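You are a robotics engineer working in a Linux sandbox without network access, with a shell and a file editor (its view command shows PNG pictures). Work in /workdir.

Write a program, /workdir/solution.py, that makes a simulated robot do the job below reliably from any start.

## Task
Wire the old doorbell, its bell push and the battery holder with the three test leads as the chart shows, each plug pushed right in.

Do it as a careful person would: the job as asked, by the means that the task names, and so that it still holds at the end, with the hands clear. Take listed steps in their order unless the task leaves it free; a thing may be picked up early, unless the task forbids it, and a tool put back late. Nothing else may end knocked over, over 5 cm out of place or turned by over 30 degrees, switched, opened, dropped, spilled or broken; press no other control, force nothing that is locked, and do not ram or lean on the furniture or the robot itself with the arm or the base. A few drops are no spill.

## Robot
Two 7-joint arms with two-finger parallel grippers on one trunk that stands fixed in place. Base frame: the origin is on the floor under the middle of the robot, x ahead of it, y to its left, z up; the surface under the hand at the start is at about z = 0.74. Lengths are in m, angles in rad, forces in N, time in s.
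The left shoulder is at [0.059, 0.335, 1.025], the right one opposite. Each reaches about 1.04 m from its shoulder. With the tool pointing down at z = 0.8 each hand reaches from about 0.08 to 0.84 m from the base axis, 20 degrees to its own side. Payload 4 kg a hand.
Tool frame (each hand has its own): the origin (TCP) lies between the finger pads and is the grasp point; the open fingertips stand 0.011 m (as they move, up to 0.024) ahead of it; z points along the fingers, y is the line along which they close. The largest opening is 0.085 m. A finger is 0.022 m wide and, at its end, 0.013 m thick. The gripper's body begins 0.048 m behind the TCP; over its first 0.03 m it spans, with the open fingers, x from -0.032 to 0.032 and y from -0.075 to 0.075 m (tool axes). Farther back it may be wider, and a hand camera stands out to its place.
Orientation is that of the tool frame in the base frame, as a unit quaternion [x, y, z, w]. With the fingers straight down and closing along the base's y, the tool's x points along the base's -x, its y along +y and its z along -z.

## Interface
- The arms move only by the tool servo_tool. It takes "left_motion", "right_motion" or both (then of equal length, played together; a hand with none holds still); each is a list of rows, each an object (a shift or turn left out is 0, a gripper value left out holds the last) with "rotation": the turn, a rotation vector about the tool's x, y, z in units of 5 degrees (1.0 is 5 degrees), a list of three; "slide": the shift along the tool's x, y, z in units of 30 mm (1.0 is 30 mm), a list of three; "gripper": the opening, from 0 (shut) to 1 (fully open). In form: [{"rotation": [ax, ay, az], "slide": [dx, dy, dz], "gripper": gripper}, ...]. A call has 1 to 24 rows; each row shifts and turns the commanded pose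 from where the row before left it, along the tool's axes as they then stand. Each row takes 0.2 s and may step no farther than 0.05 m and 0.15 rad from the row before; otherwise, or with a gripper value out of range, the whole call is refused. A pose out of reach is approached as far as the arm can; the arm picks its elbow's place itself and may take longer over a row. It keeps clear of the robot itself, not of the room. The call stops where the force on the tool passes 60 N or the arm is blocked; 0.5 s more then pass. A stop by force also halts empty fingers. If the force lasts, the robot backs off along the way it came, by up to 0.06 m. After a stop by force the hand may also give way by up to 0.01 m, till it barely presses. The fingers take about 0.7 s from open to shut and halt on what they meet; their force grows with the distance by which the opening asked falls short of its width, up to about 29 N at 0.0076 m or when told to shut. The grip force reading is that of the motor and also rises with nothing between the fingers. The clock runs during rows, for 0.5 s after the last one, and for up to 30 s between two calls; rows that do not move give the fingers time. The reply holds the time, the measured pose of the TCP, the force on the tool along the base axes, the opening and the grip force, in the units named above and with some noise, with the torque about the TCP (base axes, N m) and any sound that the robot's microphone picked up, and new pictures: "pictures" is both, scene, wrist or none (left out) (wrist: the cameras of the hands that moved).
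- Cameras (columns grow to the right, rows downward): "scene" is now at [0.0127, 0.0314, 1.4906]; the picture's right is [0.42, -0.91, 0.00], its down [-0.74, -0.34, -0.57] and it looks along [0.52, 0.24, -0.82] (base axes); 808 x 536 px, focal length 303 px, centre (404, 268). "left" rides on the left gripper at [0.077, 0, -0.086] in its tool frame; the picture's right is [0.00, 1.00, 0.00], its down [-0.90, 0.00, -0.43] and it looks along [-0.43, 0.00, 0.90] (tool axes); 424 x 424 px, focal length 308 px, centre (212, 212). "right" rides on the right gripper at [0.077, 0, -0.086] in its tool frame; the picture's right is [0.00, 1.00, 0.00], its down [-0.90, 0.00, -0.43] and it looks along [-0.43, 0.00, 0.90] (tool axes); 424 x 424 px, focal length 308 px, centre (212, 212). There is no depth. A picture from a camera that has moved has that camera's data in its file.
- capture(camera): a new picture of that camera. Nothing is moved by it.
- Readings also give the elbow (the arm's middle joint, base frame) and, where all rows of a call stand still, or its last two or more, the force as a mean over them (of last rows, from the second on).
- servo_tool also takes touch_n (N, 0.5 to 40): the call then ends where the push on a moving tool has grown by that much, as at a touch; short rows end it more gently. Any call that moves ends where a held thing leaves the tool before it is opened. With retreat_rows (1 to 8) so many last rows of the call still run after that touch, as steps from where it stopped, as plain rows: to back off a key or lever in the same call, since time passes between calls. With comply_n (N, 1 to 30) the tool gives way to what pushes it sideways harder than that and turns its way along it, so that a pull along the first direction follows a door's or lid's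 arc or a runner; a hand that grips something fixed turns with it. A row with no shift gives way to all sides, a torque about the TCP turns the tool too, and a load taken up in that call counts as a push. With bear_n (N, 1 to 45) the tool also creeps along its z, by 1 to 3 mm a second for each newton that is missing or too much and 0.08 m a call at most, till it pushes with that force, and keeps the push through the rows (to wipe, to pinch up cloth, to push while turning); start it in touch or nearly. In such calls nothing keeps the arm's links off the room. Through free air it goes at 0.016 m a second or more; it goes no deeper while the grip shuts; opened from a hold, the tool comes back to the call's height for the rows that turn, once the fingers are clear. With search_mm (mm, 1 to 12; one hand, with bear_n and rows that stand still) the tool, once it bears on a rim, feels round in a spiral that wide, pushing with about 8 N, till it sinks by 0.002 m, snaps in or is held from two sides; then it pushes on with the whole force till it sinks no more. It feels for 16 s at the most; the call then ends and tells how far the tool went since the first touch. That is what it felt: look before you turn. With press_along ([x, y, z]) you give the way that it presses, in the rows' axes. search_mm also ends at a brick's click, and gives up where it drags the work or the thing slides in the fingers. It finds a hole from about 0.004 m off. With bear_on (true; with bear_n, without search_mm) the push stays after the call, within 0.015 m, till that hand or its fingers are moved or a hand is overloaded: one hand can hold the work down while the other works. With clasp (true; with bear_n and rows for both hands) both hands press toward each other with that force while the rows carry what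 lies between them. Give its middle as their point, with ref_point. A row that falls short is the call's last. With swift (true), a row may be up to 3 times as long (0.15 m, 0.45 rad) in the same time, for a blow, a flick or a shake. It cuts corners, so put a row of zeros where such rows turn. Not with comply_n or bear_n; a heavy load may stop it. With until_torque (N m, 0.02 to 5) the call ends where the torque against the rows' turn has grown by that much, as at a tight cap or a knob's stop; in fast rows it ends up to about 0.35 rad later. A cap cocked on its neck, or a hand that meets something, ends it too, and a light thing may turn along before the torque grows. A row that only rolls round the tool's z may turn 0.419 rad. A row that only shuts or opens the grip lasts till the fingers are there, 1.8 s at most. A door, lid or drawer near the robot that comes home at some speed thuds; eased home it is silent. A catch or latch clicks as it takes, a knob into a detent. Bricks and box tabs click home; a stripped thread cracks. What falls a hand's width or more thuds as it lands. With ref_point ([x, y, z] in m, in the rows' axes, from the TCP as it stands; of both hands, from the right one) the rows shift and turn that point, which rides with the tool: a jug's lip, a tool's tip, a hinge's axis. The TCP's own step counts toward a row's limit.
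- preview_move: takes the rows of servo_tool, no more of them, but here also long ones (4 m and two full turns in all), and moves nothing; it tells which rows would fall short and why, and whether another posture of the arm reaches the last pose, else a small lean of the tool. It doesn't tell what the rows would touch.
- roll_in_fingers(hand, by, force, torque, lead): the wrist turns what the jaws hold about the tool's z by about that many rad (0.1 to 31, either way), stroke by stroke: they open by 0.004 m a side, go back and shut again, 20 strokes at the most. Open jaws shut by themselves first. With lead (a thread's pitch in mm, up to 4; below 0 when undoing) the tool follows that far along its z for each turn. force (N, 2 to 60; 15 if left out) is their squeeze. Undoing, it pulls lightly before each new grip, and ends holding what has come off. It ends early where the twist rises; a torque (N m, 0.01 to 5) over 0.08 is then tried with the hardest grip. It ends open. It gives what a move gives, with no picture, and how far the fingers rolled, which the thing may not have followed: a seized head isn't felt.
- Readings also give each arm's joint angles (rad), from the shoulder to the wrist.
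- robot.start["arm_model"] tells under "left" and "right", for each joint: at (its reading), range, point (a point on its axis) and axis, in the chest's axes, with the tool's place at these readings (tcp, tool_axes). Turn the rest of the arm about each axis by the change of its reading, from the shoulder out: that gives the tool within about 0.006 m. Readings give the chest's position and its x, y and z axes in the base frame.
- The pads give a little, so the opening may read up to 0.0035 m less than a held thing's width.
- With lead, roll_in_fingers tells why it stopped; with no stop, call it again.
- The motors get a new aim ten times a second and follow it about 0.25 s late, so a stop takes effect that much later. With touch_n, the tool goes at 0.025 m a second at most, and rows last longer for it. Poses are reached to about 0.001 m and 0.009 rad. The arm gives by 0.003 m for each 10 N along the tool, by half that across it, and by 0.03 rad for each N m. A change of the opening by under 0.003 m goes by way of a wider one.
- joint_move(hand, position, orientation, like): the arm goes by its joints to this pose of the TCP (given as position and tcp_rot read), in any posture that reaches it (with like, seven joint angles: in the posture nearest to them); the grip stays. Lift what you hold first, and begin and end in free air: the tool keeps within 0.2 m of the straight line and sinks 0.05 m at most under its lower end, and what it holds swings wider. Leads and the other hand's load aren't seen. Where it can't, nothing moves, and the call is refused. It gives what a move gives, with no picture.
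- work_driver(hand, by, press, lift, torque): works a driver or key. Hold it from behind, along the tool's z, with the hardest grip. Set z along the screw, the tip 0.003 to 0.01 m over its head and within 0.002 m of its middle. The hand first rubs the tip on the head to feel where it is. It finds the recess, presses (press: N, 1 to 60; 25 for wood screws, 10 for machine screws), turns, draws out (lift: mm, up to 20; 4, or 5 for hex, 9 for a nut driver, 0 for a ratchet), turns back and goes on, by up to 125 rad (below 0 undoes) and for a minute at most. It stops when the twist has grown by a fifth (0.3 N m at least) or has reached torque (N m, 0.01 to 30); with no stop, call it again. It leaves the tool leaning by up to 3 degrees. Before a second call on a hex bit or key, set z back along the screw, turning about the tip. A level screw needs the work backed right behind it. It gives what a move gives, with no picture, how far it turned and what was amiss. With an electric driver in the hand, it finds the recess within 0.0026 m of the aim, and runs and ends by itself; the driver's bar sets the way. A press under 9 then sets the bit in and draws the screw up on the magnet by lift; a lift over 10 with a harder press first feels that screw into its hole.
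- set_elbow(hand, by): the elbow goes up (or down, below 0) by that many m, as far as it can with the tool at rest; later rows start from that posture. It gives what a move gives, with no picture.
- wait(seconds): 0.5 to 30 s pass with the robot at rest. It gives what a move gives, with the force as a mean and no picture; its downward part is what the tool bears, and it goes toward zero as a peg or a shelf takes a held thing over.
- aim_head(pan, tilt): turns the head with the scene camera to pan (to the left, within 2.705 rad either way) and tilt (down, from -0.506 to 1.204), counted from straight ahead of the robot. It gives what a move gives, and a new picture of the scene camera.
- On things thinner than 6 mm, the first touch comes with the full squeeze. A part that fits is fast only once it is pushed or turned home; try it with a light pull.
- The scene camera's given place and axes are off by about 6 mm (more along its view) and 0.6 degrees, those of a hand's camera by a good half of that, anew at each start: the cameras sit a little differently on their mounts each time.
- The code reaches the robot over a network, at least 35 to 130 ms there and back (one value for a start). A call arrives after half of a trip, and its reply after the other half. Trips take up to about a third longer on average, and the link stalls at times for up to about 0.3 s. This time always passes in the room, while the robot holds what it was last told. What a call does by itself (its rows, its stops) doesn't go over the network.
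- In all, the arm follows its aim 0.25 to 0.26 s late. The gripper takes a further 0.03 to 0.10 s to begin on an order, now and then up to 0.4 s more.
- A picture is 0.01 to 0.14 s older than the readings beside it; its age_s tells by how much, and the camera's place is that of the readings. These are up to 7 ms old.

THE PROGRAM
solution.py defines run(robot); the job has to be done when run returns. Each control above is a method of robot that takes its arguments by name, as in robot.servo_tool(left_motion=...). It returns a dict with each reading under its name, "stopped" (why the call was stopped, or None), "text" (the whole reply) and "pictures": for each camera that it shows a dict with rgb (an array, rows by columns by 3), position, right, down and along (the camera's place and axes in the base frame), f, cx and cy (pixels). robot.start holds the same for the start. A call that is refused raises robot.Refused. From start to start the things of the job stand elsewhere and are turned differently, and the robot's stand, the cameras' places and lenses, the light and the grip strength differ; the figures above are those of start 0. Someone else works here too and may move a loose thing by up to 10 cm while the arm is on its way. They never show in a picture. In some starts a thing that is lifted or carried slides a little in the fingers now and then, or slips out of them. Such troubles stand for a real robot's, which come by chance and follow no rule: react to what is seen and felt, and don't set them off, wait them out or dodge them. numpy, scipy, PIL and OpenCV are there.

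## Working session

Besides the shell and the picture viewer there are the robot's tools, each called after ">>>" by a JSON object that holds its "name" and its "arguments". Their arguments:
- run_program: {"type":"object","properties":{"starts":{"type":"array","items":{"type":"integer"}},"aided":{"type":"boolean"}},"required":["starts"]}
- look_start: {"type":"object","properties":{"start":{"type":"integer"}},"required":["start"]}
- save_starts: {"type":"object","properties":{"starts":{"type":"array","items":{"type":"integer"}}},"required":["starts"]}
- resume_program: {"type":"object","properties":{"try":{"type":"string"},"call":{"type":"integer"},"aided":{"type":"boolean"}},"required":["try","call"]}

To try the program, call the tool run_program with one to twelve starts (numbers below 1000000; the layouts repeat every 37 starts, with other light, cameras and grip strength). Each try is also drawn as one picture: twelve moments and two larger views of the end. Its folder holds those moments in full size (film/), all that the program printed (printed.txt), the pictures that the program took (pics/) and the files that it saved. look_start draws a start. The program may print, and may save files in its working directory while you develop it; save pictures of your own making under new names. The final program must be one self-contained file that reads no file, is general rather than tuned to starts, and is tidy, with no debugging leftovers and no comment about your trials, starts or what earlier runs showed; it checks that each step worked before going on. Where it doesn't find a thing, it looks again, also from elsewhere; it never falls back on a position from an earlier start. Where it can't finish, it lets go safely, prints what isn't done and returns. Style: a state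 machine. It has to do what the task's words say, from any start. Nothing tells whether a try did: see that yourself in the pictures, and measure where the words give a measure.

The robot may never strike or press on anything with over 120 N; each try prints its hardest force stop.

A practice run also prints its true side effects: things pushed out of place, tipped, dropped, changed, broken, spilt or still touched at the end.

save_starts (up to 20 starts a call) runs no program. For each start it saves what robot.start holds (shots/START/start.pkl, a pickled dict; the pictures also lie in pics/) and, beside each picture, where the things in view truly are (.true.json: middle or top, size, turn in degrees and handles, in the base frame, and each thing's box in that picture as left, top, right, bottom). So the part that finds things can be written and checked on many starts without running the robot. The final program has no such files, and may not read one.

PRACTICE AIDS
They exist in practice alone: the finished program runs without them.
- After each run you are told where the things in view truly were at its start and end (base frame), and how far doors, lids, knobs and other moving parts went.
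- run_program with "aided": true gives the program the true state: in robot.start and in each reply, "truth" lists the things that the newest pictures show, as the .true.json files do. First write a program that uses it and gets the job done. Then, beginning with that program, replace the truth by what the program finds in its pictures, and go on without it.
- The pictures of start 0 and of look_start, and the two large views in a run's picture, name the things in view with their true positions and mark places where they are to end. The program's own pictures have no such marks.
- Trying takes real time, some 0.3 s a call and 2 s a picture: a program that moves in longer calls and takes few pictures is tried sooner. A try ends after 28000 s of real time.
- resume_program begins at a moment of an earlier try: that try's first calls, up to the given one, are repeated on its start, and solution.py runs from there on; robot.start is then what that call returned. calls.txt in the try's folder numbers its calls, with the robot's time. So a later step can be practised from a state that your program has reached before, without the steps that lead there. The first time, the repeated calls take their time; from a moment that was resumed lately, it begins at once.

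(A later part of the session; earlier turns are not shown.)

>>> {"name": "run_program", "arguments": {"starts": [536520,570228,603936,637644,671352,705060,738768,772477,806188,839896,873604,907312]}}

```text
start 536520: the program ran to its end; ended at 370 s after 202 calls; force stops 0; side effects: none; picture: runs/038_start536520/film.png
truly, at the start (base frame, m): red test lead middle [0.414, -0.093, 0.744]; red test plug middle [0.468, 0.008, 0.747], turned -60.0 degrees; red test plug middle [0.522, -0.1, 0.747], turned -59.0 degrees; blue test lead middle [0.469, 0.167, 0.743]; blue test plug middle [0.564, 0.222, 0.747], turned -93.0 degrees; blue test plug middle [0.558, 0.102, 0.747], turned -93.0 degrees; yellow test lead middle [0.443, 0.045, 0.742]; yellow test plug middle [0.562, 0.294, 0.747], turned -87.0 degrees; yellow test plug middle [0.59, -0.19, 0.747], turned -88.0 degrees
truly, at the end (base frame, m): red test lead middle [0.521, 0.165, 0.765]; red test plug middle [0.613, 0.233, 0.776], turned -90.0 degrees; red test plug middle [0.612, 0.097, 0.776], turned -90.0 degrees; blue test lead middle [0.522, -0.025, 0.765]; blue test plug middle [0.612, 0.043, 0.776], turned -90.0 degrees; blue test plug middle [0.612, -0.093, 0.776], turned -90.0 degrees; yellow test lead middle [0.464, 0.056, 0.751]; yellow test plug middle [0.613, 0.287, 0.776], turned -90.0 degrees; yellow test plug middle [0.612, -0.147, 0.776], turned -90.0 degrees
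All six plugs are right in.

start 570228: the program ran to its end; ended at 445 s after 242 calls; force stops 0; side effects: none; picture: runs/038_start570228/film.png
truly, at the start (base frame, m): red test lead middle [0.393, -0.076, 0.744]; red test plug middle [0.452, 0.018, 0.747], turned -65.0 degrees; red test plug middle [0.504, -0.093, 0.747], turned -67.0 degrees; blue test lead middle [0.436, 0.055, 0.743]; blue test plug middle [0.528, 0.116, 0.747], turned -90.0 degrees; blue test plug middle [0.528, -0.004, 0.747], turned -90.0 degrees; yellow test lead middle [0.356, 0.159, 0.742]; yellow test plug middle [0.437, 0.424, 0.747], turned -78.0 degrees; yellow test plug middle [0.537, -0.051, 0.747], turned -78.0 degrees
truly, at the end (base frame, m): red test lead middle [0.472, 0.166, 0.761]; red test plug middle [0.563, 0.233, 0.776], turned -90.0 degrees; red test plug middle [0.562, 0.097, 0.776], turned -90.0 degrees; blue test lead middle [0.472, -0.025, 0.765]; blue test plug middle [0.563, 0.043, 0.776], turned -90.0 degrees; blue test plug middle [0.562, -0.093, 0.776], turned -90.0 degrees; yellow test lead middle [0.439, 0.048, 0.752]; yellow test plug middle [0.563, 0.287, 0.776], turned -90.0 degrees; yellow test plug middle [0.562, -0.147, 0.776], turned -90.0 degrees
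The red plug for bell push B sits askew in the fingers and is set down to be gripped anew.
All six plugs are right in.

start 603936: the program ran to its end; ended at 360 s after 208 calls; force stops 0; side effects: none; picture: runs/038_start603936/film.png
truly, at the start (base frame, m): red test lead middle [0.457, -0.095, 0.743]; red test plug middle [0.564, -0.066, 0.747], turned -108.0 degrees; red test plug middle [0.528, -0.181, 0.747], turned -108.0 degrees; blue test lead middle [0.464, 0.083, 0.743]; blue test plug middle [0.555, 0.144, 0.747], turned -89.0 degrees; blue test plug middle [0.557, 0.024, 0.747], turned -89.0 degrees; yellow test lead middle [0.351, -0.035, 0.742]; yellow test plug middle [0.472, 0.214, 0.747], turned -87.0 degrees; yellow test plug middle [0.498, -0.27, 0.747], turned -87.0 degrees
truly, at the end (base frame, m): red test lead middle [0.521, 0.116, 0.765]; red test plug middle [0.612, 0.183, 0.776], turned -90.0 degrees; red test plug middle [0.612, 0.047, 0.776], turned -91.0 degrees; blue test lead middle [0.522, -0.075, 0.764]; blue test plug middle [0.612, -0.007, 0.776], turned -90.0 degrees; blue test plug middle [0.612, -0.143, 0.776], turned -90.0 degrees; yellow test lead middle [0.458, 0.01, 0.751]; yellow test plug middle [0.612, 0.237, 0.776], turned -90.0 degrees; yellow test plug middle [0.612, -0.197, 0.776], turned -90.0 degrees
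All six plugs are right in.

start 637644: the program ran to its end; ended at 393 s after 205 calls; force stops 0; side effects: none; picture: runs/038_start637644/film.png
truly, at the start (base frame, m): red test lead middle [0.533, -0.142, 0.743]; red test plug middle [0.644, -0.136, 0.747], turned -120.0 degrees; red test plug middle [0.584, -0.24, 0.747], turned -120.0 degrees; blue test lead middle [0.582, 0.039, 0.743]; blue test plug middle [0.691, 0.051, 0.747], turned -117.0 degrees; blue test plug middle [0.637, -0.056, 0.747], turned -117.0 degrees; yellow test lead middle [0.483, -0.091, 0.742]; yellow test plug middle [0.631, 0.143, 0.747], turned -93.0 degrees; yellow test plug middle [0.603, -0.341, 0.747], turned -93.0 degrees
truly, at the end (base frame, m): red test lead middle [0.621, 0.015, 0.765]; red test plug middle [0.712, 0.083, 0.776], turned -90.0 degrees; red test plug middle [0.712, -0.053, 0.776], turned -90.0 degrees; blue test lead middle [0.622, -0.175, 0.765]; blue test plug middle [0.712, -0.107, 0.776], turned -90.0 degrees; blue test plug middle [0.712, -0.243, 0.776], turned -90.0 degrees; yellow test lead middle [0.559, -0.086, 0.751]; yellow test plug middle [0.712, 0.137, 0.776], turned -90.0 degrees; yellow test plug middle [0.712, -0.297, 0.776], turned -90.0 degrees
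All six plugs are right in.

start 671352: the program ran to its end; ended at 376 s after 208 calls; force stops 0; side effects: none; picture: runs/038_start671352/film.png
truly, at the start (base frame, m): red test lead middle [0.477, -0.062, 0.744]; red test plug middle [0.558, 0.015, 0.747], turned -79.0 degrees; red test plug middle [0.58, -0.105, 0.747], turned -80.0 degrees; blue test lead middle [0.531, 0.186, 0.743]; blue test plug middle [0.632, 0.231, 0.747], turned -99.0 degrees; blue test plug middle [0.613, 0.112, 0.747], turned -99.0 degrees; yellow test lead middle [0.519, 0.067, 0.742]; yellow test plug middle [0.626, 0.323, 0.747], turned -84.0 degrees; yellow test plug middle [0.677, -0.16, 0.747], turned -84.0 degrees
truly, at the end (base frame, m): red test lead middle [0.621, 0.115, 0.765]; red test plug middle [0.712, 0.183, 0.776], turned -90.0 degrees; red test plug middle [0.713, 0.047, 0.776], turned -90.0 degrees; blue test lead middle [0.622, -0.075, 0.765]; blue test plug middle [0.712, -0.007, 0.776], turned -90.0 degrees; blue test plug middle [0.712, -0.143, 0.776], turned -90.0 degrees; yellow test lead middle [0.558, 0.016, 0.751]; yellow test plug middle [0.713, 0.237, 0.776], turned -90.0 degrees; yellow test plug middle [0.712, -0.197, 0.776], turned -90.0 degrees
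All six plugs are right in.

start 705060: the program ran to its end; ended at 361 s after 196 calls; force stops 0; side effects: none; picture: runs/038_start705060/film.png
truly, at the start (base frame, m): red test lead middle [0.417, 0.003, 0.743]; red test plug middle [0.508, 0.067, 0.747], turned -87.0 degrees; red test plug middle [0.513, -0.053, 0.747], turned -87.0 degrees; blue test lead middle [0.47, 0.129, 0.743]; blue test plug middle [0.528, 0.216, 0.747], turned -62.0 degrees; blue test plug middle [0.584, 0.11, 0.747], turned -62.0 degrees; yellow test lead middle [0.593, 0.152, 0.742]; yellow test plug middle [0.72, 0.357, 0.747], turned -102.0 degrees; yellow test plug middle [0.616, -0.117, 0.747], turned -102.0 degrees
truly, at the end (base frame, m): red test lead middle [0.571, 0.165, 0.764]; red test plug middle [0.663, 0.233, 0.776], turned -90.0 degrees; red test plug middle [0.663, 0.097, 0.776], turned -90.0 degrees; blue test lead middle [0.572, -0.016, 0.765]; blue test plug middle [0.662, 0.043, 0.776], turned -90.0 degrees; blue test plug middle [0.662, -0.093, 0.776], turned -90.0 degrees; yellow test lead middle [0.566, 0.1, 0.751]; yellow test plug middle [0.663, 0.287, 0.776], turned -90.0 degrees; yellow test plug middle [0.662, -0.147, 0.776], turned -90.0 degrees
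The blue plug for bell C has missed the hole.
All six plugs are right in.

start 738768: the program ran to its end; ended at 337 s after 188 calls; force stops 0; side effects: none; picture: runs/038_start738768/film.png
truly, at the start (base frame, m): red test lead middle [0.519, -0.001, 0.743]; red test plug middle [0.628, 0.018, 0.747], turned -113.0 degrees; red test plug middle [0.581, -0.092, 0.747], turned -113.0 degrees; blue test lead middle [0.427, 0.147, 0.743]; blue test plug middle [0.537, 0.152, 0.747], turned -120.0 degrees; blue test plug middle [0.478, 0.048, 0.747], turned -120.0 degrees; yellow test lead middle [0.467, 0.035, 0.743]; yellow test plug middle [0.609, 0.273, 0.747], turned -92.0 degrees; yellow test plug middle [0.592, -0.212, 0.747], turned -92.0 degrees; wiring chart middle [0.856, 0.117, 0.873], turned -90.0 degrees
truly, at the end (base frame, m): red test lead middle [0.572, 0.115, 0.763]; red test plug middle [0.663, 0.183, 0.776], turned -90.0 degrees; red test plug middle [0.662, 0.047, 0.776], turned -90.0 degrees; blue test lead middle [0.573, -0.076, 0.761]; blue test plug middle [0.662, -0.007, 0.776], turned -90.0 degrees; blue test plug middle [0.662, -0.143, 0.776], turned -90.0 degrees; yellow test lead middle [0.538, 0.04, 0.753]; yellow test plug middle [0.662, 0.237, 0.776], turned -90.0 degrees; yellow test plug middle [0.662, -0.197, 0.776], turned -90.0 degrees
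All six plugs are right in.

start 772477: the program ran to its end; ended at 337 s after 184 calls; force stops 0; side effects: none; picture: runs/038_start772477/film.png
truly, at the start (base frame, m): red test lead middle [0.454, 0.042, 0.745]; red test plug middle [0.553, 0.065, 0.747], turned -113.0 degrees; red test plug middle [0.531, -0.045, 0.747], turned -112.0 degrees; blue test lead middle [0.445, 0.042, 0.743]; blue test plug middle [0.522, 0.122, 0.747], turned -76.0 degrees; blue test plug middle [0.549, 0.004, 0.747], turned -77.0 degrees; yellow test lead middle [0.587, 0.048, 0.744]; yellow test plug middle [0.73, 0.263, 0.747], turned -104.0 degrees; yellow test plug middle [0.616, -0.209, 0.747], turned -103.0 degrees
truly, at the end (base frame, m): red test lead middle [0.571, 0.065, 0.764]; red test plug middle [0.662, 0.133, 0.776], turned -90.0 degrees; red test plug middle [0.662, -0.003, 0.776], turned -90.0 degrees; blue test lead middle [0.572, -0.125, 0.765]; blue test plug middle [0.662, -0.057, 0.776], turned -90.0 degrees; blue test plug middle [0.662, -0.193, 0.776], turned -90.0 degrees; yellow test lead middle [0.559, -0.012, 0.75]; yellow test plug middle [0.663, 0.187, 0.776], turned -90.0 degrees; yellow test plug middle [0.662, -0.247, 0.776], turned -90.0 degrees
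All six plugs are right in.

start 806188: the program ran to its end; ended at 415 s after 222 calls; force stops 0; side effects: none; picture: runs/038_start806188/film.png
truly, at the start (base frame, m): red test lead middle [0.327, 0.009, 0.744]; red test plug middle [0.426, 0.061, 0.747], turned -94.0 degrees; red test plug middle [0.415, -0.056, 0.747], turned -95.0 degrees; blue test lead middle [0.402, 0.127, 0.743]; blue test plug middle [0.466, 0.211, 0.747], turned -66.0 degrees; blue test plug middle [0.514, 0.101, 0.747], turned -66.0 degrees; yellow test lead middle [0.339, 0.035, 0.743]; yellow test plug middle [0.489, 0.269, 0.747], turned -93.0 degrees; yellow test plug middle [0.46, -0.215, 0.747], turned -94.0 degrees
truly, at the end (base frame, m): red test lead middle [0.472, 0.165, 0.761]; red test plug middle [0.563, 0.233, 0.776], turned -90.0 degrees; red test plug middle [0.562, 0.097, 0.776], turned -90.0 degrees; blue test lead middle [0.472, -0.017, 0.765]; blue test plug middle [0.562, 0.043, 0.776], turned -90.0 degrees; blue test plug middle [0.562, -0.093, 0.776], turned -90.0 degrees; yellow test lead middle [0.439, 0.049, 0.752]; yellow test plug middle [0.563, 0.287, 0.776], turned -90.0 degrees; yellow test plug middle [0.562, -0.147, 0.776], turned -90.0 degrees
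All six plugs are right in.

start 839896: the program ran to its end; ended at 361 s after 196 calls; force stops 0; side effects: none; picture: runs/038_start839896/film.png
truly, at the start (base frame, m): red test lead middle [0.462, 0.047, 0.743]; red test plug middle [0.571, 0.066, 0.747], turned -113.0 degrees; red test plug middle [0.524, -0.044, 0.747], turned -113.0 degrees; blue test lead middle [0.398, 0.208, 0.743]; blue test plug middle [0.508, 0.219, 0.747], turned -117.0 degrees; blue test plug middle [0.453, 0.112, 0.747], turned -117.0 degrees; yellow test lead middle [0.367, 0.127, 0.742]; yellow test plug middle [0.454, 0.389, 0.747], turned -79.0 degrees; yellow test plug middle [0.543, -0.087, 0.747], turned -79.0 degrees
truly, at the end (base frame, m): red test lead middle [0.522, 0.214, 0.761]; red test plug middle [0.612, 0.283, 0.776], turned -90.0 degrees; red test plug middle [0.613, 0.147, 0.776], turned -90.0 degrees; blue test lead middle [0.522, 0.025, 0.764]; blue test plug middle [0.613, 0.093, 0.776], turned -90.0 degrees; blue test plug middle [0.612, -0.043, 0.776], turned -90.0 degrees; yellow test lead middle [0.459, 0.112, 0.751]; yellow test plug middle [0.613, 0.337, 0.776], turned -90.0 degrees; yellow test plug middle [0.612, -0.097, 0.776], turned -90.0 degrees; brown reel insulator middle [0.52, -0.67, 0.754], turned -90.0 degrees
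The red plug for battery + has missed the hole.
All six plugs are right in.

start 873604: the program ran to its end; ended at 349 s after 187 calls; force stops 0; side effects: none; picture: runs/038_start873604/film.png
truly, at the start (base frame, m): red test lead middle [0.534, 0.058, 0.743]; red test plug middle [0.637, 0.098, 0.747], turned -101.0 degrees; red test plug middle [0.614, -0.019, 0.747], turned -101.0 degrees; blue test lead middle [0.508, 0.155, 0.744]; blue test plug middle [0.618, 0.168, 0.747], turned -116.0 degrees; blue test plug middle [0.564, 0.06, 0.747], turned -117.0 degrees; yellow test lead middle [0.423, 0.128, 0.742]; yellow test plug middle [0.574, 0.36, 0.747], turned -94.0 degrees; yellow test plug middle [0.538, -0.124, 0.747], turned -94.0 degrees; wiring chart middle [0.901, 0.031, 0.873], turned -97.0 degrees
truly, at the end (base frame, m): red test lead middle [0.571, 0.115, 0.764]; red test plug middle [0.663, 0.183, 0.776], turned -90.0 degrees; red test plug middle [0.662, 0.047, 0.776], turned -90.0 degrees; blue test lead middle [0.572, -0.075, 0.765]; blue test plug middle [0.662, -0.007, 0.776], turned -90.0 degrees; blue test plug middle [0.662, -0.143, 0.776], turned -90.0 degrees; yellow test lead middle [0.508, 0.028, 0.751]; yellow test plug middle [0.663, 0.237, 0.776], turned -90.0 degrees; yellow test plug middle [0.662, -0.197, 0.776], turned -90.0 degrees
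All six plugs are right in.

start 907312: the program ran to its end; ended at 341 s after 189 calls; force stops 0; side effects: none; picture: runs/038_start907312/film.png
truly, at the start (base frame, m): red test lead middle [0.443, 0.016, 0.743]; red test plug middle [0.55, 0.045, 0.747], turned -107.0 degrees; red test plug middle [0.514, -0.069, 0.747], turned -107.0 degrees; blue test lead middle [0.383, 0.122, 0.746]; blue test plug middle [0.497, 0.137, 0.747], turned -112.0 degrees; blue test plug middle [0.437, 0.031, 0.748], turned -113.0 degrees; yellow test lead middle [0.415, -0.045, 0.742]; yellow test plug middle [0.484, 0.219, 0.747], turned -78.0 degrees; yellow test plug middle [0.604, -0.25, 0.747], turned -77.0 degrees
truly, at the end (base frame, m): red test lead middle [0.521, 0.115, 0.765]; red test plug middle [0.613, 0.183, 0.776], turned -90.0 degrees; red test plug middle [0.613, 0.047, 0.776], turned -90.0 degrees; blue test lead middle [0.522, -0.075, 0.765]; blue test plug middle [0.612, -0.007, 0.776], turned -90.0 degrees; blue test plug middle [0.612, -0.143, 0.776], turned -90.0 degrees; yellow test lead middle [0.457, 0.02, 0.751]; yellow test plug middle [0.613, 0.237, 0.776], turned -90.0 degrees; yellow test plug middle [0.612, -0.197, 0.776], turned -90.0 degrees
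The red plug for battery + has missed the hole.
All six plugs are right in.
```

```bash
cd /workdir && md5sum solution.py dev/keep/final3.py && cat runs/03[678]_start*/printed.txt | sed -E 's/The (red|blue|yellow) plug for (bell push [AB]|battery [+-]|bell [CD]) //' | sort | uniq -c; echo; echo "tries with misses: $(grep -l 'missed' runs/03[678]_start*/printed.txt | wc -l); askew: $(grep -l 'askew' runs/03[678]_start*/printed.txt | wc -l)"; ls runs/037_start227336; head -5 runs/037_start227336/calls.txt | cut -c1-250; echo; grep -il "thud" runs/03[678]_start*/*.txt | wc -l; grep -ihoE "heard[^;]*" runs/03[678]_start*/*.txt | cut -c1-40 | sort | uniq -c | sort -rn | head
```

```text
ed5c6f58bbb5562785256e649693e92d  solution.py
ed5c6f58bbb5562785256e649693e92d  dev/keep/final3.py
     36 All six plugs are right in.
      8 has missed the hole.
      7 sits askew in the fingers and is set down to be gripped anew.

tries with misses: 7; askew: 6
calls.txt
film
film.png
pics
printed.txt
solution.py
1 1.8 s servo_tool
2 1.9 s capture
3 4.0 s capture
4 8.8 s servo_tool
5 8.9 s capture

0
```

View /workdir/runs/037_start227336/film.png

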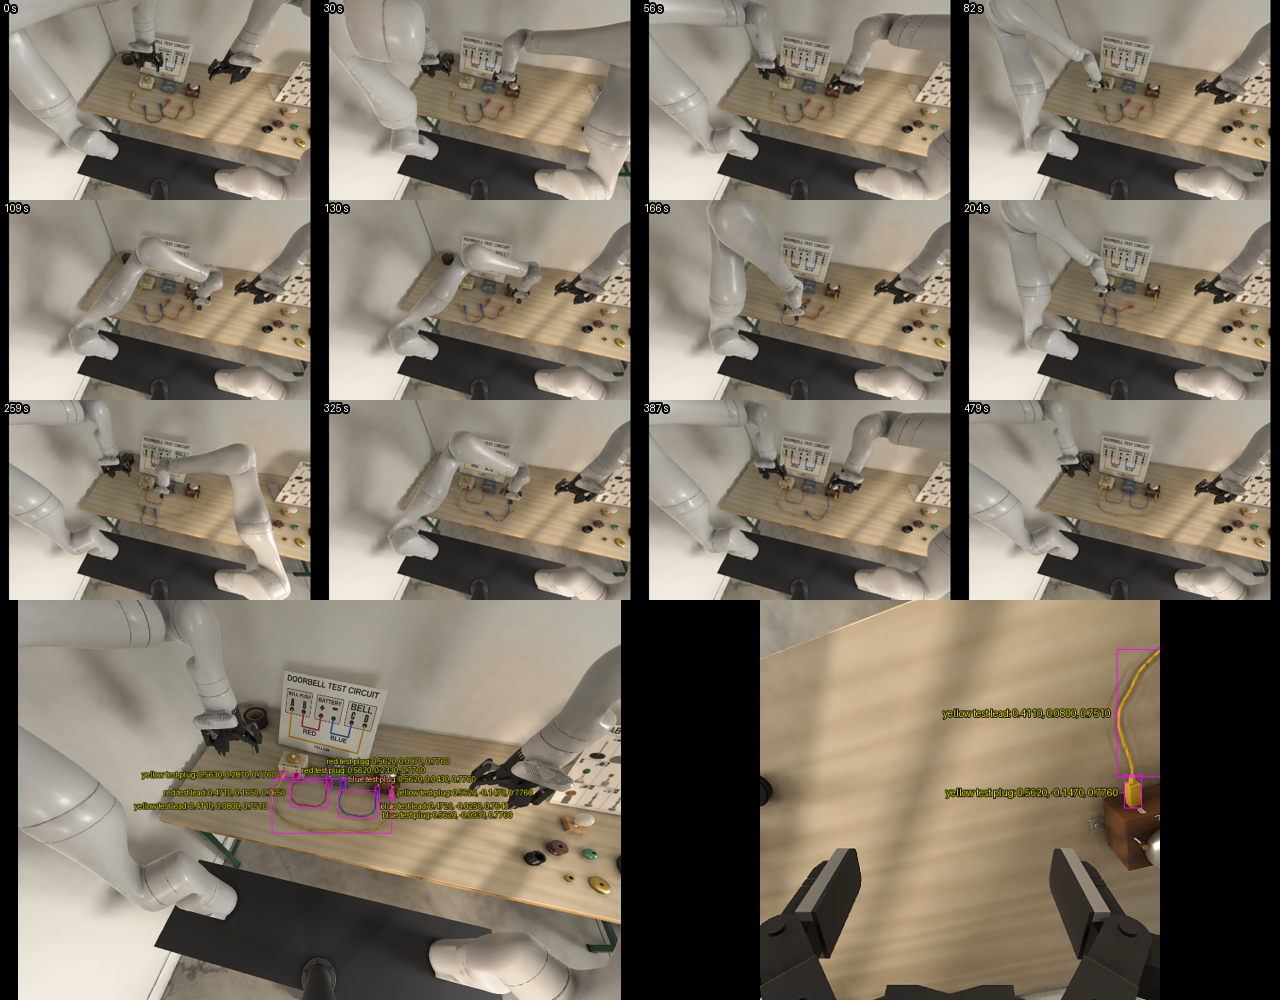

